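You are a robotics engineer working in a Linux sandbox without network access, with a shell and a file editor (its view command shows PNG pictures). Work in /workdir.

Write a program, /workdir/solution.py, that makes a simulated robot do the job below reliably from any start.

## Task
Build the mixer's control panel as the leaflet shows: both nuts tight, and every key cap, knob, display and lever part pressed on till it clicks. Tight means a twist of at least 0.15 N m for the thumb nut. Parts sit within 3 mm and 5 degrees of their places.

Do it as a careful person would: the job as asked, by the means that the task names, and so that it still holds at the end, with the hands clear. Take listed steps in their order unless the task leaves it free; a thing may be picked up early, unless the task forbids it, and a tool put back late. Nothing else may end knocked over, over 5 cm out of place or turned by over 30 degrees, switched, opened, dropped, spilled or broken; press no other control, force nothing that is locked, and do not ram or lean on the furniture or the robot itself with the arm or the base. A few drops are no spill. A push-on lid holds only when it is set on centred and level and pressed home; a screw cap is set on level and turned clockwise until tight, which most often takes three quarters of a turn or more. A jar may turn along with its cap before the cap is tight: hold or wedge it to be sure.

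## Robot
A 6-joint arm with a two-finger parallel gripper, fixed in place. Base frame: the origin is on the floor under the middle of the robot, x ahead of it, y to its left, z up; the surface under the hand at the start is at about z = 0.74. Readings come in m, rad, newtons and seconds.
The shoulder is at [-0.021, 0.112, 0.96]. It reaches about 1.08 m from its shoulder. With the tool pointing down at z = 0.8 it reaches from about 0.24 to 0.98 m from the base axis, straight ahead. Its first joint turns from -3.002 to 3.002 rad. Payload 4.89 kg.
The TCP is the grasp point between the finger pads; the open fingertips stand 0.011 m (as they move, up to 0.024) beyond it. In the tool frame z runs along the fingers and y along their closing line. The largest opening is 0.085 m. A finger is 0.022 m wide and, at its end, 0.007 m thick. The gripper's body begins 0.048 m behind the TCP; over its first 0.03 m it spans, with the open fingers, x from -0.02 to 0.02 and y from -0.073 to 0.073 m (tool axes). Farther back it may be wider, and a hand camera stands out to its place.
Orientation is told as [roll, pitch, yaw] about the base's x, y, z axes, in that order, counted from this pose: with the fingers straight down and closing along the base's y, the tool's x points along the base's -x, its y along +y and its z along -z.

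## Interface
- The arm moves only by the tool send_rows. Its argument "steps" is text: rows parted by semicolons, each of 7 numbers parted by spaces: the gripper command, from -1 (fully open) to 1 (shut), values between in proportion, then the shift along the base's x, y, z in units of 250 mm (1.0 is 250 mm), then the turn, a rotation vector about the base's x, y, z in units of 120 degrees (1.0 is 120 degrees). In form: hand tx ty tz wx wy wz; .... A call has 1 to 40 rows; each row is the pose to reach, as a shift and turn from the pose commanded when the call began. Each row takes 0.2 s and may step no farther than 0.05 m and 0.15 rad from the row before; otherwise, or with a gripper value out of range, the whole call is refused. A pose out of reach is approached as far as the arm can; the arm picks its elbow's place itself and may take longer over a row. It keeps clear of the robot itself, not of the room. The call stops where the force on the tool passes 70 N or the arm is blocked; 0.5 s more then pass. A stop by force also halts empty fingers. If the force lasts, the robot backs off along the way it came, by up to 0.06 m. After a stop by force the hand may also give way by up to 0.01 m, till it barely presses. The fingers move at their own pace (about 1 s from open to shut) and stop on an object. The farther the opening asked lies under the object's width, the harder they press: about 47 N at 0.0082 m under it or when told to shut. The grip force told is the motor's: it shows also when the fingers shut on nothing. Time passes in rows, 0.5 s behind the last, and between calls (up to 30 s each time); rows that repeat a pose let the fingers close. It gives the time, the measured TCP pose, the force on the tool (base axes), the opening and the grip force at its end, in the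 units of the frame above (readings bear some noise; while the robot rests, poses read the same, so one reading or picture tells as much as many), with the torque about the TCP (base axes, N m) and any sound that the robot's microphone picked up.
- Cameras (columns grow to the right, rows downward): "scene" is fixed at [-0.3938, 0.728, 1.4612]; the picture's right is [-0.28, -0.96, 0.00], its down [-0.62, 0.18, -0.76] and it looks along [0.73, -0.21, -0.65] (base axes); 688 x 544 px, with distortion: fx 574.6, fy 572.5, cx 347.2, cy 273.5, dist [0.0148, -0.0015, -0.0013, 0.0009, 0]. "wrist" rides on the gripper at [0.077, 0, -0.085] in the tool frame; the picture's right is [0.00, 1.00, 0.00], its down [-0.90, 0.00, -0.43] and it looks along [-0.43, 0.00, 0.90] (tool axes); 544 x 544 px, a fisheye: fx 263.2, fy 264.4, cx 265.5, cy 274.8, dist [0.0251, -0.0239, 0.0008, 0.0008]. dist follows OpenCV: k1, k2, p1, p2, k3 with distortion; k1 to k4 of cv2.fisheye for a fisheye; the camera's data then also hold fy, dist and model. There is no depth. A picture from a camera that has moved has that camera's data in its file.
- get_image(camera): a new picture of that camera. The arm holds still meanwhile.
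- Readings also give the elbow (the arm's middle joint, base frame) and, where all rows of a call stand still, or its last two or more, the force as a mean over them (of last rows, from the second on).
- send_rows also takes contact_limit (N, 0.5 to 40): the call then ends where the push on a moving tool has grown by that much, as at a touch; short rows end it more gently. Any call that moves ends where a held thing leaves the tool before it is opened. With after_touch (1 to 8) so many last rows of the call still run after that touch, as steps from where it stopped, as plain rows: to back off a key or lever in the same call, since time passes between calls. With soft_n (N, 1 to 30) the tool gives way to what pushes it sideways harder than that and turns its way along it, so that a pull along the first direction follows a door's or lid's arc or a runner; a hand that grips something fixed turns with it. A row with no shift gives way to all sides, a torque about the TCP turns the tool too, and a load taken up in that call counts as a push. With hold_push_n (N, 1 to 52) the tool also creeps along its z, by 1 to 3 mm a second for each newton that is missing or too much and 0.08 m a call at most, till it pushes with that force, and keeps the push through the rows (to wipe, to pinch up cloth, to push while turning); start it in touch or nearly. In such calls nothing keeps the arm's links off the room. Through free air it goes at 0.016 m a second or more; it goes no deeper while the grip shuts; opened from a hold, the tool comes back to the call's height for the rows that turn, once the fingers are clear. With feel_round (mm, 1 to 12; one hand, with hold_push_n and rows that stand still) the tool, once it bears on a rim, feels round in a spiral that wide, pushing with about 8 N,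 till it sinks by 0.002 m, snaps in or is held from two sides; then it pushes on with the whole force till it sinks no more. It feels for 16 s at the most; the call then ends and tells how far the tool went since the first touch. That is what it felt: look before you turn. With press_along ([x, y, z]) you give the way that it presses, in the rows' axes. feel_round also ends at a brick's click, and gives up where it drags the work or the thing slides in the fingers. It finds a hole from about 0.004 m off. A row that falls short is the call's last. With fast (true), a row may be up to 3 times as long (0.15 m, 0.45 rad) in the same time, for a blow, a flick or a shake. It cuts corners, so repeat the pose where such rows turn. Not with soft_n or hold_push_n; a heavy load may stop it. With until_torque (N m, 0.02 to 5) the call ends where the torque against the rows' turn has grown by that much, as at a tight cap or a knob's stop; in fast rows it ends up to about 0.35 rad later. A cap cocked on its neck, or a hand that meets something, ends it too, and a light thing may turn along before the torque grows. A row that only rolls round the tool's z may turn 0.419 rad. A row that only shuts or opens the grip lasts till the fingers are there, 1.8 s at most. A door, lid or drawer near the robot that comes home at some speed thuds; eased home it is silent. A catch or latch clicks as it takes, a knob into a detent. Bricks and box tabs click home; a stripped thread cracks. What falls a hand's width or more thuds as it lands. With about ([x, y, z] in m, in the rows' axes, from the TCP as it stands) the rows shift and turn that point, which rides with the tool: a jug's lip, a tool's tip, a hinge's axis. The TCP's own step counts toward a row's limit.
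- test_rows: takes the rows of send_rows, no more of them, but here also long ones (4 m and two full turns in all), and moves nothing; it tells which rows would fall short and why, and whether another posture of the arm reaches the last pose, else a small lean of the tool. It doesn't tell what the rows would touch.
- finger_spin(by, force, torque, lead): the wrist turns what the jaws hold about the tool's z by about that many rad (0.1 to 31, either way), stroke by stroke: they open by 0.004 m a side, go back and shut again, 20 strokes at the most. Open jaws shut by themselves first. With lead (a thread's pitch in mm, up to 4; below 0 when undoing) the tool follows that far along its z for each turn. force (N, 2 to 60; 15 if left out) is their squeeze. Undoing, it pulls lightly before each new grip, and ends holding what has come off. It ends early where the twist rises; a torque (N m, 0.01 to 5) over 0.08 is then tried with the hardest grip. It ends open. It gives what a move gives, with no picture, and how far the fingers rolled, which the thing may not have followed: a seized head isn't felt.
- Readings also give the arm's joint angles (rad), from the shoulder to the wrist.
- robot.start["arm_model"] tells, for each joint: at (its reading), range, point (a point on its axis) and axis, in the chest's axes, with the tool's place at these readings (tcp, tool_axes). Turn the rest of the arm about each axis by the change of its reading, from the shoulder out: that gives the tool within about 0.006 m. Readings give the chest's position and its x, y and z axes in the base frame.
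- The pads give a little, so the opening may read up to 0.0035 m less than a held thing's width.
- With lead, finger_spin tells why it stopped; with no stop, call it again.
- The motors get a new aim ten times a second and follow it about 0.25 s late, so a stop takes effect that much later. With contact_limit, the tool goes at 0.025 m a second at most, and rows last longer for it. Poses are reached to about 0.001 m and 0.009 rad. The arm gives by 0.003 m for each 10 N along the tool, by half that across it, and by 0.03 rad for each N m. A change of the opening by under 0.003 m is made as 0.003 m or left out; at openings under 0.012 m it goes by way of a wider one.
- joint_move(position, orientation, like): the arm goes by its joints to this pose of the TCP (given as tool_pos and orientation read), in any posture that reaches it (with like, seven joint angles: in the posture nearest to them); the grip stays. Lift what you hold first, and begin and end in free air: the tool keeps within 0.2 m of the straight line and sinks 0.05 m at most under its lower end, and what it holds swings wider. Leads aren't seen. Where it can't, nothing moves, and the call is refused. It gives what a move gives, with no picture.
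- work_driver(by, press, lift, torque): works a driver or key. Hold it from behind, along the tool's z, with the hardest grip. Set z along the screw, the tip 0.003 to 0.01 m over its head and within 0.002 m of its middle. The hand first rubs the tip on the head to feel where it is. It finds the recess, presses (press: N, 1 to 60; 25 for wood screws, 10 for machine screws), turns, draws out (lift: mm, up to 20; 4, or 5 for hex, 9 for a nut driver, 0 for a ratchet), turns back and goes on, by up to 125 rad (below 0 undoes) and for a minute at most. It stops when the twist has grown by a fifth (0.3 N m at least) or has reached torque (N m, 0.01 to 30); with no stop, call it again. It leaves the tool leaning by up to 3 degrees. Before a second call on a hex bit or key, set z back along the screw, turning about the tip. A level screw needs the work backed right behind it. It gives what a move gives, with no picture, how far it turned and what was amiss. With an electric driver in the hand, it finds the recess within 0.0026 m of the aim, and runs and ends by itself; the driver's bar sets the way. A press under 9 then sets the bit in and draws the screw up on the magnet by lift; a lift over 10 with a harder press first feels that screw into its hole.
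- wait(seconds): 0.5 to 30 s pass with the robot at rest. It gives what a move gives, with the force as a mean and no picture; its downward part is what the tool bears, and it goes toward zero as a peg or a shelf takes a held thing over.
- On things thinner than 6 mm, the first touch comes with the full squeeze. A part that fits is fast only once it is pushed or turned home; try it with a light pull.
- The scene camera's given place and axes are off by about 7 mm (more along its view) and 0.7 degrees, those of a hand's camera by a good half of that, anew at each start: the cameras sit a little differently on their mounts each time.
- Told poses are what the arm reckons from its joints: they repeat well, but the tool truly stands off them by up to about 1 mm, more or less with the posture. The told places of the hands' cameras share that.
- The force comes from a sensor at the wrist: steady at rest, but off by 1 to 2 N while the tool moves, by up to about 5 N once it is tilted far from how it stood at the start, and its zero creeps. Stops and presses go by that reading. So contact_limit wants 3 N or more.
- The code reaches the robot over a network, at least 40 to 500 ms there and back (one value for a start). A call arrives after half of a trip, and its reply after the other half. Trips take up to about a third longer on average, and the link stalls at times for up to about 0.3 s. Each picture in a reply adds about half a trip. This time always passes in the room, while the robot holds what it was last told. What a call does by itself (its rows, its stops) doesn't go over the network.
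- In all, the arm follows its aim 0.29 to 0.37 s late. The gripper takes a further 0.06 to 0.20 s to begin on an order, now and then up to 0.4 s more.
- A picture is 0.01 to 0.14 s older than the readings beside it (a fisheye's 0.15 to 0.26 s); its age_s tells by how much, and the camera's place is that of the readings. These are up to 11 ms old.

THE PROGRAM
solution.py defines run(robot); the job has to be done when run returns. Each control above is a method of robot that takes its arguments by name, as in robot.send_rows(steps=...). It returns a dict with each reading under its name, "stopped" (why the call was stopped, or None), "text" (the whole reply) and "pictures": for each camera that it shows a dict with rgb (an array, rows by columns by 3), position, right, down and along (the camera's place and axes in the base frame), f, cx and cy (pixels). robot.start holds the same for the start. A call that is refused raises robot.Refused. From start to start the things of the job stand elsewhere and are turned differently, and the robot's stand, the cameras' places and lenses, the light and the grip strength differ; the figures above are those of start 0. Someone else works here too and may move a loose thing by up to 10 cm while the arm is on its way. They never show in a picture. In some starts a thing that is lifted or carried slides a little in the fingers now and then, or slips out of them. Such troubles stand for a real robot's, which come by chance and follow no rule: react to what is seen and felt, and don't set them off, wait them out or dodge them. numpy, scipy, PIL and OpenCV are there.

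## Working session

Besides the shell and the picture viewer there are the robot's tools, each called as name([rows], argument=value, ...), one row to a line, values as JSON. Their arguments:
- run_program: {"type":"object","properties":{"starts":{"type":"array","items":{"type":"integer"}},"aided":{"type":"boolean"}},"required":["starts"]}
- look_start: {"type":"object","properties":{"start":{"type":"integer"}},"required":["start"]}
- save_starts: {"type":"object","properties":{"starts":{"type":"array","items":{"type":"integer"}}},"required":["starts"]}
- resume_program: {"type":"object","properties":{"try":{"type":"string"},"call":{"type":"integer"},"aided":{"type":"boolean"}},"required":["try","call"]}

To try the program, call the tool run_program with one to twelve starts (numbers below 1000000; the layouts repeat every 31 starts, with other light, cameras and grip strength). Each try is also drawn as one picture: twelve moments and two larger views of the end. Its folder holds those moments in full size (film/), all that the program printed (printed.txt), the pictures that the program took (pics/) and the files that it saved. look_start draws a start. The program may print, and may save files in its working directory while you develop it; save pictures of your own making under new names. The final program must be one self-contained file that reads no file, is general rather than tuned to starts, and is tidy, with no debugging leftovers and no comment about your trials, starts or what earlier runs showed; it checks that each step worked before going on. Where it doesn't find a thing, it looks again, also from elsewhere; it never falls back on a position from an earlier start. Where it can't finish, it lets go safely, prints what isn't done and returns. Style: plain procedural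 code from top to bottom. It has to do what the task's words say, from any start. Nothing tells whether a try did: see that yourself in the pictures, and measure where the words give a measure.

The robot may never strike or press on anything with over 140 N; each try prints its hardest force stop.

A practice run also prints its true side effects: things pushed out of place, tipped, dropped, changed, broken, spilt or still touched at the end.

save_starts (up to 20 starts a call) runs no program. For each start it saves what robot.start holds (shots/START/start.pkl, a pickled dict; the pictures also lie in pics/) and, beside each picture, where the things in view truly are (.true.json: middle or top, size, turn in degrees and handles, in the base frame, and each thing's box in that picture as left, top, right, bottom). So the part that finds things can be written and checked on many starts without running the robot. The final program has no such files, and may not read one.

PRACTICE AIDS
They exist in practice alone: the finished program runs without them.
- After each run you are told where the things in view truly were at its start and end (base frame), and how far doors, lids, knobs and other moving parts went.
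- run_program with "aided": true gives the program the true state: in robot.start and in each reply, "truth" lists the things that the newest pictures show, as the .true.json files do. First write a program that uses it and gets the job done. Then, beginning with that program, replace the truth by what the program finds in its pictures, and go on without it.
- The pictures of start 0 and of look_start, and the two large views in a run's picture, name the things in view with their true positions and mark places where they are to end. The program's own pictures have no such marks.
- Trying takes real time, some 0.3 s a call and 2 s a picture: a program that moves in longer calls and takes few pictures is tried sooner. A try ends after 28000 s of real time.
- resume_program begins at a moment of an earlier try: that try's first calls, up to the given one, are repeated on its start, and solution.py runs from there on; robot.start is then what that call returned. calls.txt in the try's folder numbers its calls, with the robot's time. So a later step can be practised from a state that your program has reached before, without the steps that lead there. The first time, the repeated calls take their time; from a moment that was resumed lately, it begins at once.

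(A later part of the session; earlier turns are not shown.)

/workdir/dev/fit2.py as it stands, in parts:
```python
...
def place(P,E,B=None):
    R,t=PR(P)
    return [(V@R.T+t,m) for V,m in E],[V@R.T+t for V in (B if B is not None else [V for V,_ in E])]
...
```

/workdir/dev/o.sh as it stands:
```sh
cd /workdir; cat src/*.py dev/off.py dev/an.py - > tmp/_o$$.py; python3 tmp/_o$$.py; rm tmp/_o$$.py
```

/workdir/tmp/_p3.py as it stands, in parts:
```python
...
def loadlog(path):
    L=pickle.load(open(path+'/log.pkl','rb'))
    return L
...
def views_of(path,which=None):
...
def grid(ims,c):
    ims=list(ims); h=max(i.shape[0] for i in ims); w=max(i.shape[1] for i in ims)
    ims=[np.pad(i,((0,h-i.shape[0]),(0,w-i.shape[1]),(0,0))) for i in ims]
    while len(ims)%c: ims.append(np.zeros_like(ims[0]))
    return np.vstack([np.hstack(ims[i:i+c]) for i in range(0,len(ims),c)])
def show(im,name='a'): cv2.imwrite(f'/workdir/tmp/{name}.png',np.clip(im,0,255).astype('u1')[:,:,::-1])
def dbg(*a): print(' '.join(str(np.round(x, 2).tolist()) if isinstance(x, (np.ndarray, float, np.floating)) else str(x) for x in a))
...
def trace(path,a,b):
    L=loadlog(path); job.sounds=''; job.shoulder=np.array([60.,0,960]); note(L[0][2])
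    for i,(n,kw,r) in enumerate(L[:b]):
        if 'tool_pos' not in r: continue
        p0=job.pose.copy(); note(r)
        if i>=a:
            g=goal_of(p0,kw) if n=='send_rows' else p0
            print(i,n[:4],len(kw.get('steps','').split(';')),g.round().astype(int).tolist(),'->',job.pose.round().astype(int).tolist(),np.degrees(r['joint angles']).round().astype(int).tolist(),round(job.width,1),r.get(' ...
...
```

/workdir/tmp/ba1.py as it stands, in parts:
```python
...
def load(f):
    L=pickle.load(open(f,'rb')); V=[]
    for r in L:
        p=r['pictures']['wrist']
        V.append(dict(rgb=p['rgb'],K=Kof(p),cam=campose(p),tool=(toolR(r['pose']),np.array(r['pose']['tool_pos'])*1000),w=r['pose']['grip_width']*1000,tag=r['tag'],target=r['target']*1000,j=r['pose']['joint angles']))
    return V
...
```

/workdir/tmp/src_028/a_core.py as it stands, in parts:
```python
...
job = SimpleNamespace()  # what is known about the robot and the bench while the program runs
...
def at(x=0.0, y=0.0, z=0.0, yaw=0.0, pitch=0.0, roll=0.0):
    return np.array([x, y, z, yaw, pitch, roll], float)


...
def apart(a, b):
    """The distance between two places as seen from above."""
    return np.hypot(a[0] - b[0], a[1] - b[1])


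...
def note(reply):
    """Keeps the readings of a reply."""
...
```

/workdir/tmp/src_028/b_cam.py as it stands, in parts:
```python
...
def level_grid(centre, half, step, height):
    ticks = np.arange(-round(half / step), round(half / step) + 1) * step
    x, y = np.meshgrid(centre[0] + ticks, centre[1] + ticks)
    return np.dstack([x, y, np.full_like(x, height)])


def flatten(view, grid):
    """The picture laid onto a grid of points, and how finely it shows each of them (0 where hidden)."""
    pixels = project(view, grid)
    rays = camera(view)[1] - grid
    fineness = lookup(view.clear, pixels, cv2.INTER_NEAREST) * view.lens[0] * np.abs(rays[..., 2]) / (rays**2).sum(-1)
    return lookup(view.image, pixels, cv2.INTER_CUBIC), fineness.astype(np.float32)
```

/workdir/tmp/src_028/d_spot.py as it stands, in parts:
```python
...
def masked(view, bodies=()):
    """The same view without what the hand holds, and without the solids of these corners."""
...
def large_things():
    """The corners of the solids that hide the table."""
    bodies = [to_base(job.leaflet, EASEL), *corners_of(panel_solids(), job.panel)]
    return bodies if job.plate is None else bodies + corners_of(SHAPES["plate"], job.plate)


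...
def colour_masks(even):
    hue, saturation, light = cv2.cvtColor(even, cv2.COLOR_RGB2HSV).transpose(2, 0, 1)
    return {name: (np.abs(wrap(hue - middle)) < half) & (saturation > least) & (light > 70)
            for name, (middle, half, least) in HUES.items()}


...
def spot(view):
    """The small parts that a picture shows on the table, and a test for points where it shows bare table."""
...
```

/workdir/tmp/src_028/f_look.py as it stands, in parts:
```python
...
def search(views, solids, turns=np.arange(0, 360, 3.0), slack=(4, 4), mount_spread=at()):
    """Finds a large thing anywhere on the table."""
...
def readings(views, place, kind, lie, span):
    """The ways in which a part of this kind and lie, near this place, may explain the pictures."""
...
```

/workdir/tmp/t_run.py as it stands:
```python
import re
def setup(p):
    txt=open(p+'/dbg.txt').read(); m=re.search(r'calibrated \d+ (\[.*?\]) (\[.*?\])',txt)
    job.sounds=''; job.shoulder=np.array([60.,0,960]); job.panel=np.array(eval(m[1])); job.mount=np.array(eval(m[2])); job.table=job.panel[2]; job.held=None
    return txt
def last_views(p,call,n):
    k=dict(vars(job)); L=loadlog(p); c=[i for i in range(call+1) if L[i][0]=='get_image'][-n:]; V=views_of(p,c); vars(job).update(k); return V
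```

View /workdir/tmp/a.png

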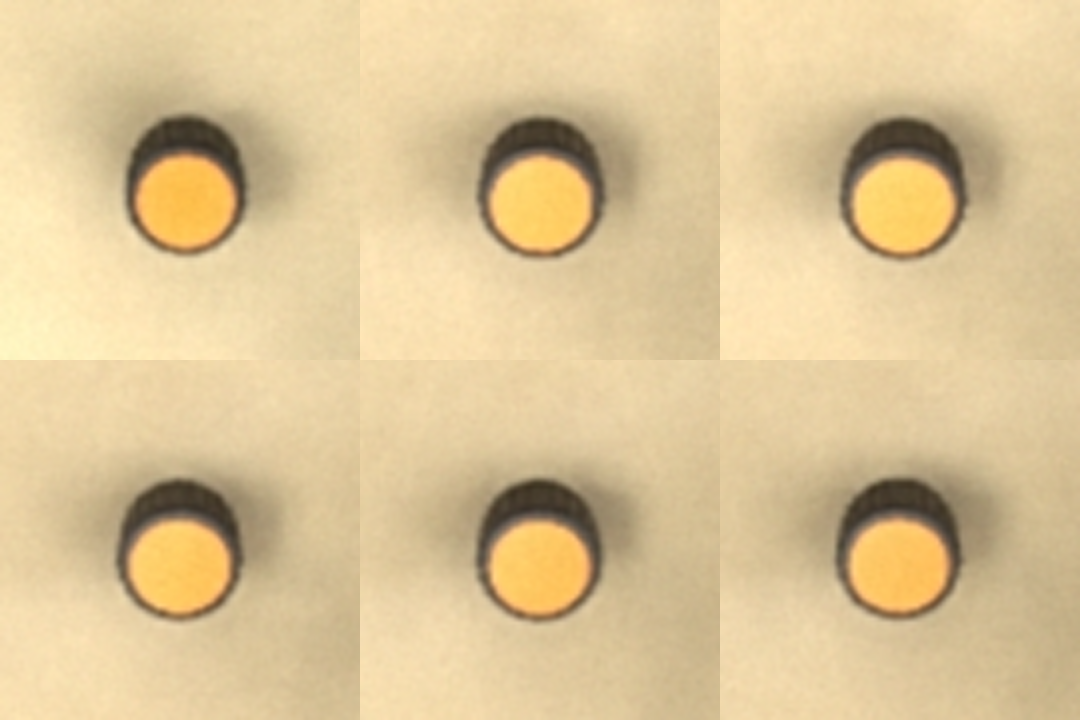

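```bash
cd /workdir; nproc; cat > tmp/t_names.py <<'E'
import sys, os
from multiprocessing import Pool
cv2.setNumThreads(1)
def scene(p):
    txt=setup(p); S=re.findall(r'search (\[.*?\]) (\[.*?\])',txt)
    best=[max(eval(a),eval(b))[1:] for a,b in S[:4]]
    job.bench,job.leaflet=at(*best[1]),at(*best[2]); job.plate=None; job.plate_on=True; job.fitted=[]; job.hang=0
    return txt
def items(p):
    txt=scene(p); L=txt.split('\n'); out=[]
    for i,l in enumerate(L):
        m=re.match(r'\[(\d+)\] examine (\w+) 1 (\[.*?\]) (\w+?)(\d) ([\d.]+)',l)
        if m:
            nxt=[x for x in L[i+1:i+14] if ' SEATED ' in x or ' examine ' in x]
            if nxt and 'SEATED '+m[4] in nxt[0]: out.append((int(m[1]),m[4],np.array(eval(m[3])),float(m[6])))
    return out
E
(cat tmp/t_run.py tmp/t_names.py; cat <<'E'
def work(p):
    try: its=items(p)
    except Exception as e: return []
    its=[i for i in its if i[1] in ('yellow','knob','white','nut')]
    k=dict(vars(job)); L=loadlog(p); calls=[max(i for i in range(c+1) if L[i][0]=='get_image') for c,*_ in its]; V={v.call:v for v in views_of(p,calls)}; vars(job).update(k)
    out=[]
    for (c,kind,pl,sh),cc in zip(its,calls):
        v=V[cc]; rec=[]
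        global name_blob
        orig=name_blob
        def spy(even,inside,length,width,step):
            r=orig(even,inside,length,width,step); light=even.max(2)
            rec.append((r,colour_masks(even)['yellow'][inside].mean(),np.mean(light[inside]<110),np.mean(light[inside]<130))); return r
        name_blob=spy; things,_=spot(v); name_blob=orig
        j=min(range(len(things)),key=lambda j:apart(things[j].place,pl),default=None)
        f=rec[j] if j is not None and apart(things[j].place,pl)<12 else ('none',0,0,0)
        mv=[masked(v,large_things())]; other={'yellow':'knob','knob':'yellow','white':'nut','nut':'white'}[kind]
        sc=[max(r.score for r in readings(mv,pl,kk,0,7)) for kk in (kind,other)]
        out.append((p,c,kind,*f,*sc))
    return out
P=[p for p in sorted(glob.glob('runs/0[12]*_start*')) if os.path.exists(p+'/dbg.txt') and os.path.exists(p+'/log.pkl')]
with Pool(4) as pool: R=sum(pool.map(work,P,1),[])
pickle.dump(R,open('tmp/names.pkl','wb'))
from collections import Counter
print(len(P),Counter((r[2],r[3]) for r in R))
for kind in ('yellow','knob','white','nut'):
    A=np.array([r[4:] for r in R if r[2]==kind]); A=np.c_[A,A[:,3]-A[:,4]]
    print(kind,len(A),'yellowshare dark110 dark130 own other margin'); print(np.percentile(A,[0,2,10,50,90,98,100],axis=0).round(2))
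E
) | timeout 570 dev/o.sh
```

```text
2
92 Counter({('knob', 'knob'): 94, ('nut', 'nut'): 85, ('yellow', 'yellow'): 49, ('white', 'white'): 44, ('knob', 'yellow'): 1})
yellow 49 yellowshare dark110 dark130 own other margin
[[0.44 0.   0.   0.76 0.24 0.26]
 [0.46 0.   0.   0.81 0.32 0.34]
 [0.52 0.   0.   0.82 0.38 0.37]
 [0.69 0.   0.   0.92 0.45 0.47]
 [0.71 0.   0.   1.   0.52 0.59]
 [0.72 0.   0.04 1.   0.55 0.63]
 [0.72 0.03 0.08 1.   0.58 0.71]]
knob 95 yellowshare dark110 dark130 own other margin
[[0.   0.16 0.22 1.   0.45 0.18]
 [0.   0.16 0.22 1.   0.47 0.18]
 [0.   0.18 0.23 1.   0.5  0.26]
 [0.   0.21 0.27 1.   0.61 0.39]
 [0.   0.24 0.29 1.   0.74 0.5 ]
 [0.01 0.26 0.3  1.   0.82 0.53]
 [0.16 0.27 0.35 1.   0.82 0.55]]
white 44 yellowshare dark110 dark130 own other margin
[[0.   0.   0.   0.68 0.4  0.09]
 [0.   0.   0.   0.68 0.46 0.12]
 [0.   0.   0.   0.74 0.5  0.15]
 [0.   0.   0.   0.91 0.58 0.3 ]
 [0.   0.   0.   0.97 0.66 0.42]
 [0.   0.   0.02 0.98 0.72 0.44]
 [0.   0.   0.04 1.   0.72 0.47]]
nut 85 yellowshare dark110 dark130 own other margin
[[0.   0.04 0.05 0.81 0.45 0.07]
 [0.   0.04 0.05 0.81 0.47 0.11]
 [0.   0.04 0.06 0.88 0.5  0.22]
 [0.   0.06 0.1  0.91 0.61 0.3 ]
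 [0.   0.16 0.29 0.95 0.68 0.43]
 [0.   0.22 0.32 0.96 0.75 0.46]
 [0.   0.25 0.35 0.98 0.82 0.48]]
```

```bash
cd /workdir; (cat tmp/t_run.py tmp/t_names.py; cat <<'E'
p='runs/028_start104'; scene(p); job.panel=at(556.31, 554.7, 739.49, -57.05)
k=dict(vars(job)); V=views_of(p,list(range(532,607))+list(range(717,742))); vars(job).update(k)
ims=[]
for v in V:
    th,_=spot(v)
    s=[(t.kind,*t.place[:2].round().astype(int).tolist(),round(float(t.fineness),2)) for t in th if t.place[1]<400]
    if s: print(v.call,s)
    if v.call in (533,578,580,582,584,586,590,594):
        ims.append(flatten(v,level_grid((620,300),110,0.7,750))[0])
show(grid(ims,4))
E
) | dev/o.sh; grep -n "TROUBLE" runs/028_start91/dbg.txt | cut -c1-200;  (cat tmp/t_run.py; cat <<'E'
L=loadlog('runs/028_start91')
for i,(n,kw,r) in enumerate(L):
    if r.get('stopped') and 'force' in r['stopped'] and 'contact_limit' not in kw: print(i,r['stopped'],r['wrist_force'])
E
) | dev/o.sh
```

```text
533 [('stem', 619, 335, 0.52), ('stem', 562, 288, 0.57), ('grip', 682, 272, 0.55)]
535 [('stem', 621, 335, 0.53), ('display', 562, 289, 0.57), ('grip', 683, 273, 0.45)]
537 [('white', 624, 348, 0.1), ('grip', 536, 312, 0.08)]
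543 [('nut', 626, 343, 0.29), ('grip', 685, 277, 0.12)]
545 [('white', 699, 266, 0.21)]
562 [('knob', 625, 361, 0.23)]
572 [('stem', 625, 335, 0.73), ('grip', 683, 277, 0.15)]
578 [('stem', 621, 332, 0.35), ('display', 561, 284, 1.41)]
580 [('stem', 626, 333, 1.47), ('display', 565, 290, 1.1), ('grip', 685, 269, 0.76)]
584 [('stem', 614, 321, 0.69)]
586 [('stem', 619, 338, 1.15), ('white', 672, 279, 0.82)]
588 [('stem', 622, 335, 0.88), ('display', 563, 289, 1.55), ('grip', 685, 273, 1.02)]
590 [('stem', 625, 335, 1.25), ('grip', 682, 276, 0.77)]
592 [('stem', 625, 335, 0.97), ('knob', 654, 285, 0.7), ('display', 563, 288, 1.3)]
594 [('stem', 622, 337, 0.87), ('display', 562, 290, 1.33), ('grip', 684, 272, 0.99)]
596 [('stem', 621, 335, 1.08), ('grip', 680, 273, 1.8)]
598 [('stem', 620, 337, 1.29), ('display', 562, 290, 1.42), ('grip', 684, 273, 1.0)]
600 [('stem', 624, 334, 1.6), ('grip', 684, 270, 0.88)]
602 [('stem', 626, 335, 1.39), ('grip', 683, 273, 0.85)]
604 [('stem', 622, 336, 0.88), ('display', 562, 290, 1.4), ('grip', 685, 272, 0.92)]
606 [('stem', 626, 335, 0.35), ('display', 563, 288, 0.14), ('grip', 680, 273, 1.14)]
719 [('stem', 622, 334, 0.52), ('grip', 741, 314, 0.48), ('stem', 562, 288, 0.57)]
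721 [('stem', 621, 334, 0.53), ('grip', 740, 313, 0.41), ('stem', 562, 288, 0.56)]
723 [('stem', 619, 346, 0.07), ('grip', 538, 312, 0.08)]
729 [('nut', 622, 345, 0.24), ('grip', 740, 313, 0.62)]
731 [('grip', 739, 314, 0.56)]
733 [('stem', 621, 337, 0.44), ('display', 563, 289, 1.48)]
735 [('grip', 623, 334, 1.63), ('grip', 743, 311, 0.97)]
737 [('stem', 622, 338, 0.96), ('display', 564, 289, 1.47)]
739 [('nut', 615, 318, 0.77), ('grip', 719, 303, 0.14), ('display', 561, 288, 1.02)]
741 [('stem', 621, 336, 0.88), ('grip', 725, 319, 0.5), ('display', 571, 284, 0.84)]
180:[397] TROUBLE a move fell short: stopped in row 2: the held thing left the tool; the commanded pose is now the measured one
39 stopped in row 2: the force on the tool passed its limit at 70 N (the readings are from after the stop); the commanded pose is now the measured one [-0.1, -1.1, 2.9]
```

View /workdir/tmp/a.png

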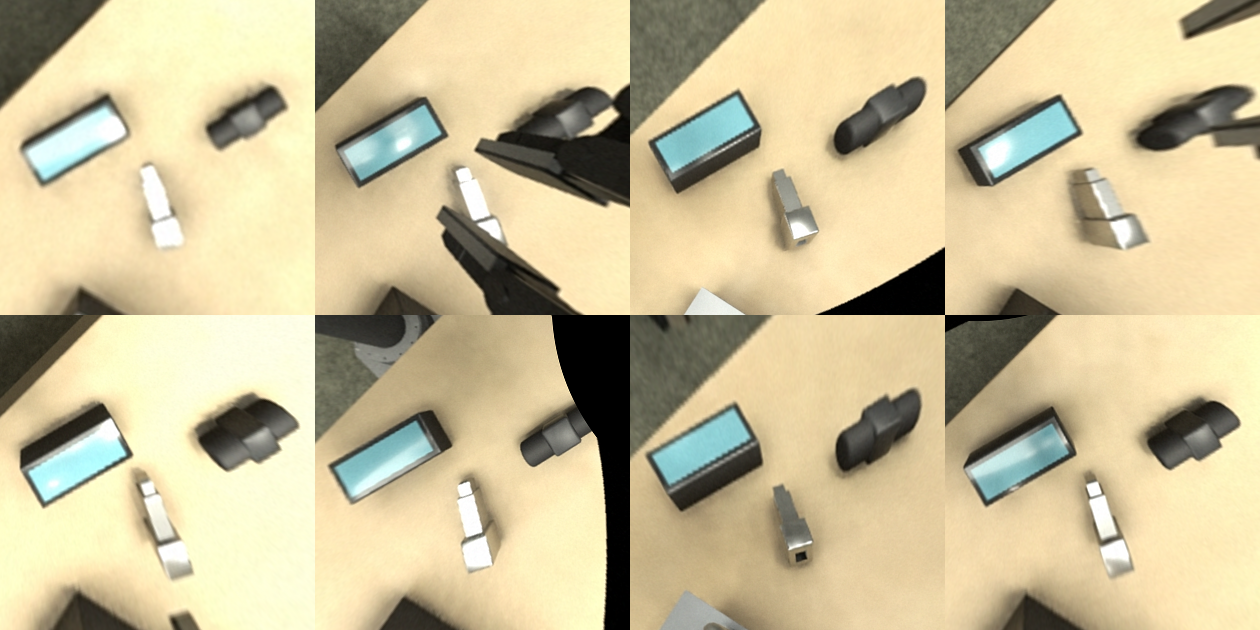

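```bash
cd /workdir; sed -n 5,24p runs/028_start91/dbg.txt | cut -c1-200;  (cat tmp/t_run.py; cat <<'E'
p='runs/028_start91'
trace(p,30,52)
L=loadlog(p)
for i in range(34,42):
    n,kw,r=L[i]
    if n=='send_rows': print(i,{k:v for k,v in kw.items() if k!='steps'},kw['steps'][:200],r['wrist_force'],r['moment'],r['finger_force'],r['time'])
V=views_of(p,list(range(33,46)))
show(grid([v.image for v in V[:4]],2)); print([v.call for v in V])
E
) | dev/o.sh
```

```text
[14] survey [452.03, 569.21, 740.08, 58.32, -0.0, 0.0] [1.52, 6.2, -2.65, -0.28, -0.54, 0.11] nut722,420 knob358,400 white806,389 stem499,393 nut402,359 blue561,361 yellow482,314 green423,297 grip664,
[26] calibrated 13 [453.81, 567.73, 740.39, 58.16, -0.0, 0.0] [1.71, 3.75, -2.84, -0.32, -0.54, 0.25] 0.93
[28] follow [2.27, 1.49, -0.17] 0.94
[32] follow [0.27, 0.49, -0.06] 0.87
[35] follow [-0.32, -0.01, -0.15] 0.98
[39] took plate [-0.34, 0.68, 2.02, 0.13, -0.23, -0.11] 8.7
[41] plate in hand [16.6, -130.21, -32.76, 90.42, 0.99, -0.14] 0.96
[44] plate in hand [20.38, -128.67, -37.74, 92.32, 2.69, 2.66] 0.94
[45] follow [-0.03, -0.77, 0.36] 0.91
[47] plate in hand [20.35, -128.63, -37.82, 92.33, 2.77, 2.75] 0.97
[52] lowered [-0.25, 0.42, 1.45, -0.04, 0.24, 0.08] [-0.3, -0.8, -2.1] [0.41, -0.18, 0.03]
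[53] plate in hand [20.43, -128.79, -37.93, 92.31, 2.7, 2.73] 0.94
[53] plate on chassis [0.08, 0.3, 34.26, -0.05, 0.01, -0.26]
[57] plate lies [1.06, -0.24, 33.63, 0.05, -0.02, 0.0] 0.96
[61] follow [0.21, -0.32, 0.05] 0.91
[63] examine nut 1 [404.55, 358.8, 740.39, -180.0, -0.0, 0.0] nut0 0.88 0.88 |
[67] took nut [-0.25, 0.4, 0.12, 0.21, -0.0, 0.17] 20.1
[70] follow [-0.83, -0.36, 0.16] 0.94
[72] follow [0.06, 0.04, -0.0] 0.97
[72] in hand [np.float64(0.4), np.float64(0.4)] 0.72 0.72 20.1
31 send 7 [510, 686, 848, -32, 0, 0] -> [510, 686, 848, -32, 0, 0] [47, 53, 0, 56, 109, 90, 79] 29.5  
33 send 20 [434, 690, 832, 116, 0, 0] -> [434, 690, 832, 116, 0, 0] [52, 48, 0, 67, 115, 90, -64] 29.5  
34 send 17 [378, 692, 820, -135, 0, 0] -> [379, 692, 819, -135, 0, 0] [55, 47, 0, 72, 119, 90, -169] 29.5  
36 send 5 [378, 692, 820, -136, 0, 0] -> [378, 692, 820, -135, 0, 0] [55, 46, 0, 73, 120, 90, -169] 29.5  
37 send 2 [378, 692, 794, -136, 0, 0] -> [378, 692, 794, -136, 0, 0] [55, 48, 0, 74, 122, 90, -169] 29.5  
38 send 6 [378, 692, 770, -136, 0, 0] -> [378, 692, 770, -135, 0, 0] [55, 50, 0, 75, 125, 90, -169] 29.5  
39 send 3 [378, 692, 770, -135, 0, 0] -> [378, 693, 772, -135, 0, 0] [55, 50, 0, 74, 124, 90, -169] 8.7  stopped in row 2: the force on the tool passed its limit at 
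40 send 5 [378, 693, 832, -135, 0, 0] -> [378, 692, 831, -135, 0, 0] [55, 45, 0, 73, 119, 90, -169] 8.7  
42 send 26 [219, 624, 861, 78, 0, -1] -> [218, 624, 861, 78, 0, -1] [64, 30, 0, 96, 126, 91, -14] 9.3  
43 send 21 [462, 611, 849, -32, 0, -1] -> [462, 612, 849, -32, 0, -1] [46, 41, 0, 77, 118, 90, 79] 9.3  
46 send 9 [509, 688, 828, -34, 3, -3] -> [509, 688, 828, -34, 3, -3] [48, 56, 0, 53, 107, 93, 83] 9.3  
48 send 2 [509, 688, 823, -34, 3, -3] -> [509, 688, 823, -34, 3, -3] [48, 56, 0, 53, 107, 93, 83] 9.3  
49 send 2 [509, 688, 823, -34, 3, -3] -> [508, 689, 823, -34, 3, -3] [49, 56, 0, 53, 107, 94, 83] 9.3  
50 send 2 [509, 688, 823, -34, 3, -3] -> [509, 688, 823, -34, 3, -3] [48, 56, 0, 53, 107, 93, 83] 9.3  
51 send 2 [509, 688, 823, -34, 3, -3] -> [509, 688, 823, -34, 3, -3] [48, 56, 0, 53, 107, 93, 83] 9.3  
34 {} 0.294118 -0.015776 -0.000416 -0.004014 -0.001489 0.000686 0.067427; 0.294118 -0.031705 0.000344 -0.007495 -0.001520 0.000561 0.132152; 0.294118 -0.047633 0.001103 -0.010976 -0.001543 0.000435 0.196878 [0.6, -0.2, -0.5] [0.04, 0.07, -0.02] 0.0 87.9
36 {} 0.294118 0.000000 0.000000 0.000000 0.000000 0.000000 0.000000; 0.294118 -0.004229 0.000067 0.001536 0.002371 0.000994 -0.001098; 0.294118 -0.004229 0.000067 0.001536 0.002371 0.000994 -0.001098; 0.29 [0.6, -0.6, -0.6] [0.07, 0.08, -0.03] 0.1 89.9
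37 {} 0.294118 -0.000629 -0.001533 -0.104064 -0.003052 -0.001664 -0.001099; 0.294118 -0.000629 -0.001533 -0.104064 -0.003052 -0.001664 -0.001099 [0.3, 0.1, -0.1] [-0.03, 0.03, -0.01] 0.1 91.1
38 {'contact_limit': 6} 0.294118 0.000194 0.000493 -0.019453 0.000544 0.000262 0.000640; 0.294118 0.000388 0.000987 -0.038905 0.001088 0.000525 0.001279; 0.294118 0.000582 0.001480 -0.058358 0.001632 0.000788 0.001919; 0.294 [-0.1, 0.4, -0.1] [-0.06, -0.01, 0.0] 0.1 93.0
39 {} 1.000000 0.000000 0.000000 0.000000 0.000000 0.000000 0.000000; 1.000000 0.000000 0.000000 0.000000 0.000000 0.000000 0.000000; 1.000000 0.000000 0.000000 0.000000 0.000000 0.000000 0.000000 [-0.1, -1.1, 2.9] [-0.09, -0.05, -0.01] 41.7 94.5
40 {} 1.000000 0.000000 0.000000 0.080000 0.000000 0.000000 -0.000000; 1.000000 0.000000 0.000000 0.160000 0.000000 0.000000 -0.000000; 1.000000 0.000000 0.000000 0.240000 0.000000 0.000000 -0.000000; 1.000 [-0.2, 0.0, -3.8] [-0.3, -0.4, -0.02] 42.1 96.2
[35, 41, 44, 45]
```

View /workdir/tmp/a.png

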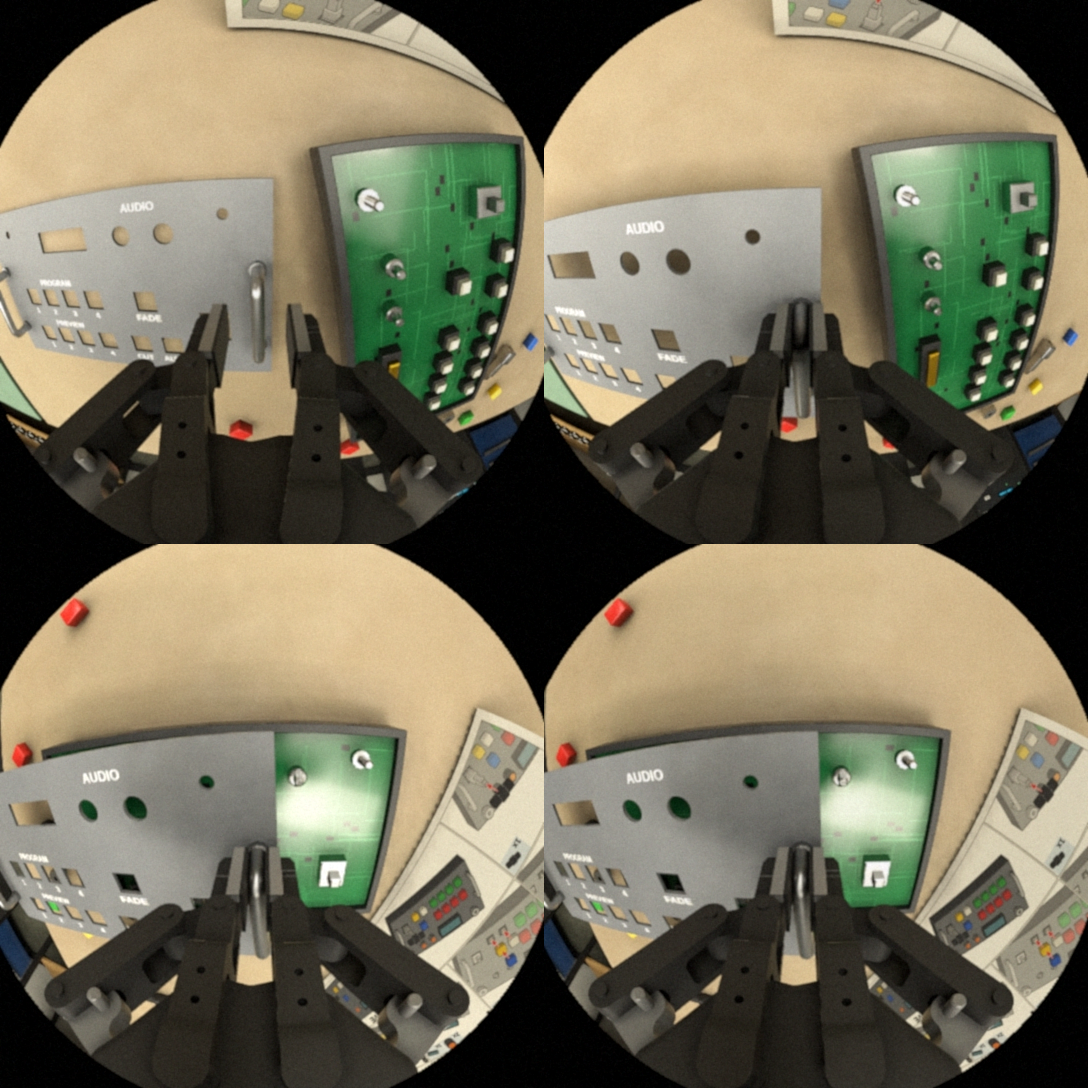

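```bash
cd /workdir; (cat tmp/t_run.py; cat <<'E'
for p in sorted(glob.glob('runs/02[2678]_start*')):
    try: txt=setup(p)
    except Exception: continue
    L=loadlog(p)
    for m in list(re.finditer(r'\[(\d+)\] took plate (\[.*?\]) ([\d.]+)',txt))[:1]:
        c=int(m[1]); r=L[c][2]; note(L[c-1][2]); z0=job.pose[2]; pz=job.pose.copy(); note(r)
        h=re.search(r'plate in hand (\[.*?\])',txt); h=eval(h[1]) if h else [0]*6
        print(p[5:],'table %.1f z %.1f dz %.1f'%(job.table,z0,job.pose[2]-z0),'lean %.1f %.1f'%tuple(pz[4:]),'F',L[c-1][2]['wrist_force'],r['wrist_force'],r['moment'],m[3],r['finger_force'],'r %d'%apart(pz,job.shoulder),round(h[0]),(r['stopped'] or '')[:12])
E
) | dev/o.sh
```

```text
022_start33 table 738.9 z 771.9 dz 0.2 lean 11.9 -0.2 F [0.8, -0.7, 0.4] [1.5, -1.7, 0.1] [0.29, 0.08, 0.04] 9.0 45.0 r 948 -22 
022_start38 table 739.7 z 770.6 dz 0.7 lean -0.2 0.2 F [-0.2, 0.5, 0.0] [-0.2, -0.1, 1.5] [0.06, -0.04, 0.04] 8.7 42.8 r 818 -15 
022_start48 table 739.2 z 772.3 dz 0.0 lean -0.2 -0.1 F [0.2, -0.5, 0.3] [0.7, -0.5, 0.8] [0.03, 0.26, 0.01] 8.8 38.8 r 872 -17 
022_start51 table 739.4 z 771.7 dz 0.1 lean -0.3 -0.0 F [0.4, 0.4, 0.1] [0.4, -0.1, 0.0] [0.02, 0.1, -0.02] 8.8 52.2 r 745 -16 
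022_start60 table 740.6 z 774.0 dz -0.9 lean 0.2 -0.4 F [0.3, -0.7, -0.3] [-0.1, -0.8, 0.3] [0.14, 0.01, -0.03] 8.8 50.8 r 760 16 
022_start61 table 739.5 z 772.4 dz 0.3 lean -0.2 -0.2 F [0.2, -0.2, 0.1] [-0.4, 0.1, 1.1] [-0.11, 0.04, -0.09] 8.8 41.6 r 818 -16 
022_start73 table 739.5 z 773.9 dz 0.0 lean -23.9 -0.2 F [1.2, -0.1, 0.5] [0.2, -1.2, 0.4] [0.09, -0.04, 0.02] 8.8 41.2 r 988 -5 
022_start74 table 740.0 z 771.0 dz 1.0 lean 0.3 -0.2 F [0.2, 0.3, 0.4] [1.2, -1.1, 1.6] [0.14, -0.02, 0.0] 8.8 51.3 r 835 -16 
022_start80 table 739.0 z 773.4 dz 0.1 lean 12.0 0.3 F [0.8, 0.5, 0.1] [0.8, 1.0, 0.4] [-0.2, 0.15, -0.03] 8.9 40.1 r 952 -29 
022_start87 table 739.3 z 773.9 dz 0.1 lean -11.9 -0.3 F [-0.3, 0.5, 0.2] [-0.7, 0.6, 0.9] [-0.05, -0.09, -0.04] 8.7 41.8 r 917 31 
022_start88 table 739.4 z 770.8 dz 0.4 lean -0.3 -0.1 F [0.0, 0.0, 0.0] [0.6, -0.8, -0.1] [0.14, -0.2, -0.02] 8.9 46.6 r 861 -16 
026_start205 table 738.6 z 771.6 dz -0.2 lean -0.1 -0.0 F [-0.1, 0.1, 0.2] [0.3, 1.0, 0.2] [-0.09, 0.06, -0.08] 8.7 50.3 r 751 -16 
026_start213 table 739.9 z 770.5 dz 0.8 lean 0.0 0.1 F [-0.3, 0.5, 0.3] [0.3, -0.6, 2.3] [0.08, -0.05, 0.02] 8.8 44.0 r 875 -16 
026_start219 table 739.4 z 773.2 dz 0.0 lean 11.7 -0.0 F [1.2, -0.9, 0.3] [1.1, -1.5, 0.3] [0.25, 0.11, 0.08] 8.7 41.5 r 948 -23 
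026_start223 table 739.3 z 773.1 dz -0.1 lean -0.0 0.0 F [0.3, -0.3, -0.2] [0.0, -0.4, -0.5] [0.18, -0.08, -0.02] 8.8 36.6 r 867 -18 
026_start229 table 738.8 z 770.8 dz 0.1 lean -0.3 -0.1 F [0.2, -0.1, 0.5] [0.9, -0.4, 0.4] [0.22, -0.11, -0.07] 8.8 37.1 r 835 -17 
026_start230 table 739.3 z 771.8 dz 0.0 lean 0.2 0.0 F [0.4, 0.1, 0.5] [-0.5, -0.5, 0.6] [0.03, -0.06, 0.08] 8.8 38.0 r 845 -17 
026_start239 table 739.0 z 771.1 dz -0.2 lean -0.0 0.1 F [-0.5, -0.3, 0.2] [-0.8, -0.3, 0.3] [-0.04, -0.16, 0.05] 8.7 46.1 r 828 17 
026_start241 table 739.5 z 772.8 dz 0.0 lean -0.0 -0.1 F [0.3, -0.7, 0.6] [0.5, -0.5, 1.5] [-0.15, 0.22, 0.01] 8.8 40.3 r 798 -17 
026_start249 table 738.9 z 771.7 dz 0.2 lean -0.1 0.0 F [0.7, 0.2, 0.7] [0.6, 0.0, 0.5] [0.28, 0.03, -0.04] 8.6 39.5 r 888 -16 
026_start252 table 739.3 z 772.7 dz 0.1 lean 0.1 0.2 F [-0.2, 0.0, 0.1] [-0.7, -0.1, 0.2] [0.11, -0.13, -0.02] 8.7 42.8 r 842 -17 
026_start253 table 738.8 z 771.6 dz -0.1 lean -0.5 -0.1 F [-0.5, 0.3, 0.4] [-0.4, 0.6, 0.3] [-0.1, -0.06, -0.02] 8.7 41.7 r 788 -16 
026_start46 table 739.4 z 775.0 dz 0.1 lean 12.2 0.0 F [-0.5, 1.1, 0.6] [-1.3, 1.1, 1.2] [-0.19, -0.01, -0.05] 8.8 37.5 r 920 -45 
027_start46 table 739.3 z 773.4 dz 0.2 lean -0.0 0.0 F [0.0, -0.6, 0.4] [-0.2, -0.4, 0.2] [0.3, -0.1, 0.0] 8.8 38.1 r 872 48 
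027_start80 table 739.1 z 771.6 dz 0.1 lean -0.2 0.1 F [0.8, 0.7, 0.5] [0.4, 0.4, 1.2] [-0.06, 0.04, -0.03] 8.9 40.0 r 896 47 
028_start100 table 739.3 z 769.7 dz 1.4 lean 0.1 0.0 F [-0.7, -0.5, -0.2] [-0.7, -0.9, 2.4] [0.12, -0.05, -0.03] 8.9 39.6 r 819 -17 
028_start104 table 739.5 z 773.4 dz 0.2 lean -24.6 -0.1 F [-0.4, 0.2, 0.2] [-0.4, -0.1, 0.1] [0.03, -0.19, -0.14] 8.6 36.9 r 987 -6 
028_start111 table 738.9 z 769.6 dz 1.3 lean -0.3 -0.2 F [-0.5, -0.1, -0.2] [0.3, -0.5, 1.4] [0.34, -0.12, -0.07] 8.8 45.4 r 900 44 
028_start118 table 739.4 z 770.5 dz 0.5 lean 0.2 0.4 F [0.2, 0.5, 0.4] [0.6, -0.6, 2.4] [0.16, 0.04, -0.03] 8.8 36.5 r 869 -45 
028_start46 table 739.1 z 771.3 dz 0.2 lean -0.1 -0.0 F [-0.3, -0.3, 0.5] [-0.3, -0.7, 1.7] [-0.13, -0.05, 0.03] 8.8 37.5 r 873 45 
028_start64 table 738.8 z 769.5 dz 1.1 lean 0.1 -0.3 F [-0.6, -0.3, 0.6] [-0.2, -0.9, 3.6] [-0.13, 0.2, -0.01] 8.7 40.9 r 894 44 
028_start77 table 738.6 z 770.3 dz 0.2 lean -0.1 -0.1 F [0.0, -0.4, -0.1] [0.1, 0.0, 0.2] [-0.01, -0.08, 0.08] 8.8 36.9 r 872 46 
028_start91 table 740.4 z 769.7 dz 2.1 lean -0.1 -0.4 F [-0.1, 0.4, -0.1] [-0.1, -1.1, 2.9] [-0.09, -0.05, -0.01] 8.7 41.7 r 761 17 stopped in r
028_start93 table 739.1 z 771.4 dz 0.2 lean -0.1 -0.1 F [-0.1, -1.0, 0.2] [0.1, -0.3, 0.7] [0.1, 0.0, -0.01] 8.7 42.7 r 841 -16 
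028_start96 table 738.8 z 769.0 dz 1.1 lean 0.2 0.1 F [-0.2, -0.6, 0.0] [-0.5, -0.1, 2.7] [-0.05, 0.02, 0.0] 8.7 50.8 r 898 -16 
```

```bash
cd /workdir; python3 - <<'E'
import json
for s in (29,11,7):
    for t in json.load(open(f'shots/{s}/pics/000_scene.true.json'))['things']:
        if 'plate' in t['name'] or 'chassis' in t['name']: print({k:v for k,v in t.items() if k!='box'})
E
(cat tmp/t_run.py; cat <<'E'
for p in sorted(glob.glob('runs/02[2678]_start*')):
    try: txt=setup(p)
    except Exception: continue
    L=loadlog(p)
    for m in list(re.finditer(r'\[(\d+)\] took plate (\[.*?\]) ([\d.]+)',txt))[:1]:
        c=int(m[1]); note(L[c][2]); 
        H=[eval(h) for h in re.findall(r'plate in hand (\[.*?\])',txt)[:3]]
        print(p[5:],'z %.1f lean %.0f'%(job.pose[2],job.pose[4]),[np.round(h[3:]).astype(int).tolist() for h in H], round(H[0][0]) if H else None)
E
) | dev/o.sh | sort -k3 -n
```

```text
{'name': 'panel chassis', 'centre': [0.454, 0.567, 0.764], 'size': [0.28, 0.16, 0.048], 'yaw': 58.0, 'tilt': 0, 'foot_top_z': [0.74, 0.788]}
{'name': 'face plate', 'centre': [0.277, 0.773, 0.756], 'size': [0.28, 0.16, 0.032], 'yaw': -45.0, 'tilt': 0, 'foot_top_z': [0.74, 0.772]}
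{'name': 'panel chassis', 'centre': [0.555, 0.547, 0.764], 'size': [0.28, 0.16, 0.048], 'yaw': -53.0, 'tilt': 0, 'foot_top_z': [0.74, 0.788]}
{'name': 'face plate', 'centre': [0.34, 0.915, 0.756], 'size': [0.28, 0.16, 0.032], 'yaw': 144.0, 'tilt': 0, 'foot_top_z': [0.74, 0.772]}
{'name': 'panel chassis', 'centre': [0.48, 0.611, 0.764], 'size': [0.28, 0.16, 0.048], 'yaw': 44.0, 'tilt': 0, 'foot_top_z': [0.74, 0.788]}
{'name': 'face plate', 'centre': [0.356, 0.897, 0.756], 'size': [0.28, 0.16, 0.032], 'yaw': 64.0, 'tilt': 0, 'foot_top_z': [0.74, 0.772]}
028_start96 z 770.1 lean -0 [[-90, 0, 0], [-89, 2, 4], [-89, 2, 4]] -16
028_start77 z 770.5 lean 0 [[-90, 1, 0], [-91, 1, 0], [-91, 1, 0]] 46
028_start64 z 770.6 lean 0 [[-90, 1, 0], [-91, 1, 0], [-91, 1, 0]] 44
026_start229 z 770.9 lean -0 [[-89, 1, 0], [-88, 2, 0], [-88, 2, 0]] -17
026_start239 z 770.9 lean -0 [[89, -1, 0], [88, -2, 2], [88, -2, 2]] 17
028_start111 z 770.9 lean 0 [[-90, 1, 0], [-90, 1, 0], [-90, 1, 0]] 44
028_start118 z 771.0 lean 0 [[90, 0, 0], [92, -1, -1], [92, -2, -1]] -45
028_start100 z 771.1 lean 0 [[-91, -1, 0], [-91, -1, 0], [-91, -1, 0]] -17
022_start88 z 771.2 lean 0 [[-89, 1, 0], [-89, 2, 0], [-88, 2, 0]] -16
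022_start38 z 771.3 lean -0 [[-90, -1, 0], [-91, -1, 0], [-91, -1, 0]] -15
026_start213 z 771.3 lean 0 [[-89, 1, 0], [-89, 1, 0], [-89, 1, 0]] -16
026_start205 z 771.4 lean 0 [[-89, 1, 0], [-89, 1, 0], [-89, 1, 0]] -16
026_start253 z 771.5 lean -0 [[-89, 1, 0], [-89, 2, 0], [-88, 2, 0]] -16
028_start46 z 771.5 lean 0 [[-91, 1, 0], [-91, 1, 0], [-91, 1, 0]] 45
028_start93 z 771.6 lean -0 [[-89, 1, 0], [-89, 2, 0], [-89, 2, 0]] -16
027_start80 z 771.7 lean -0 [[-91, 1, 0], [-91, 1, 0], [-91, 1, 0]] 47
022_start51 z 771.8 lean 0 [[-90, 1, 0], [-89, 1, 0], [-89, 1, 0]] -16
026_start230 z 771.8 lean 0 [[-89, 2, 0], [-88, 3, 1], [-88, 3, 1]] -17
028_start91 z 771.8 lean -0 [[90, 1, 0], [92, 3, 3], [92, 3, 3]] 17
026_start249 z 771.9 lean -0 [[-89, 1, 0], [-89, 1, 0], [-89, 1, 0]] -16
022_start74 z 772.0 lean 0 [[-90, 1, 0], [-89, 1, 0], [-89, 1, 0]] -16
022_start33 z 772.1 lean 12 [[-89, 2, -12], [-87, 4, -8], [-87, 4, -8]] -22
022_start48 z 772.3 lean -0 [[-89, 1, 0], [-86, 4, 2], [-86, 4, 3]] -17
022_start61 z 772.7 lean -0 [[-89, 1, 0], [-89, 1, 0], [-89, 2, 0]] -16
026_start241 z 772.8 lean -0 [[-89, 1, 0], [-89, 2, 0], [-89, 1, 0]] -17
026_start252 z 772.8 lean 0 [[-89, 1, 0], [-89, 2, 0], [-89, 2, 0]] -17
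026_start223 z 773.0 lean 0 [[-89, 1, 0], [-89, 2, 0], [-89, 2, 0]] -18
022_start60 z 773.1 lean 0 [[91, 1, 0], [92, 3, 3], [92, 3, 3]] 16
026_start219 z 773.2 lean 12 [[-88, 2, -12], [-88, 3, -12], [-88, 2, -12]] -23
022_start80 z 773.5 lean 12 [[-86, 4, -12], [-85, 5, -12], [-85, 5, -12]] -29
027_start46 z 773.6 lean -0 [[-91, 1, 0], [-91, 2, 0], [-91, 2, 0]] 48
028_start104 z 773.6 lean -24 [[-90, 1, 24], [-88, 4, 24], [-88, 4, 24]] -6
022_start73 z 773.9 lean -24 [[-90, 1, 24], [-89, 3, 24], [-89, 3, 24]] -5
022_start87 z 774.0 lean -12 [[86, -4, -12], [82, -6, -11], [83, -6, -10]] 31
026_start46 z 775.1 lean 12 [[-81, 2, -21], [-84, 5, -18], [-85, 6, -18]] -45
```

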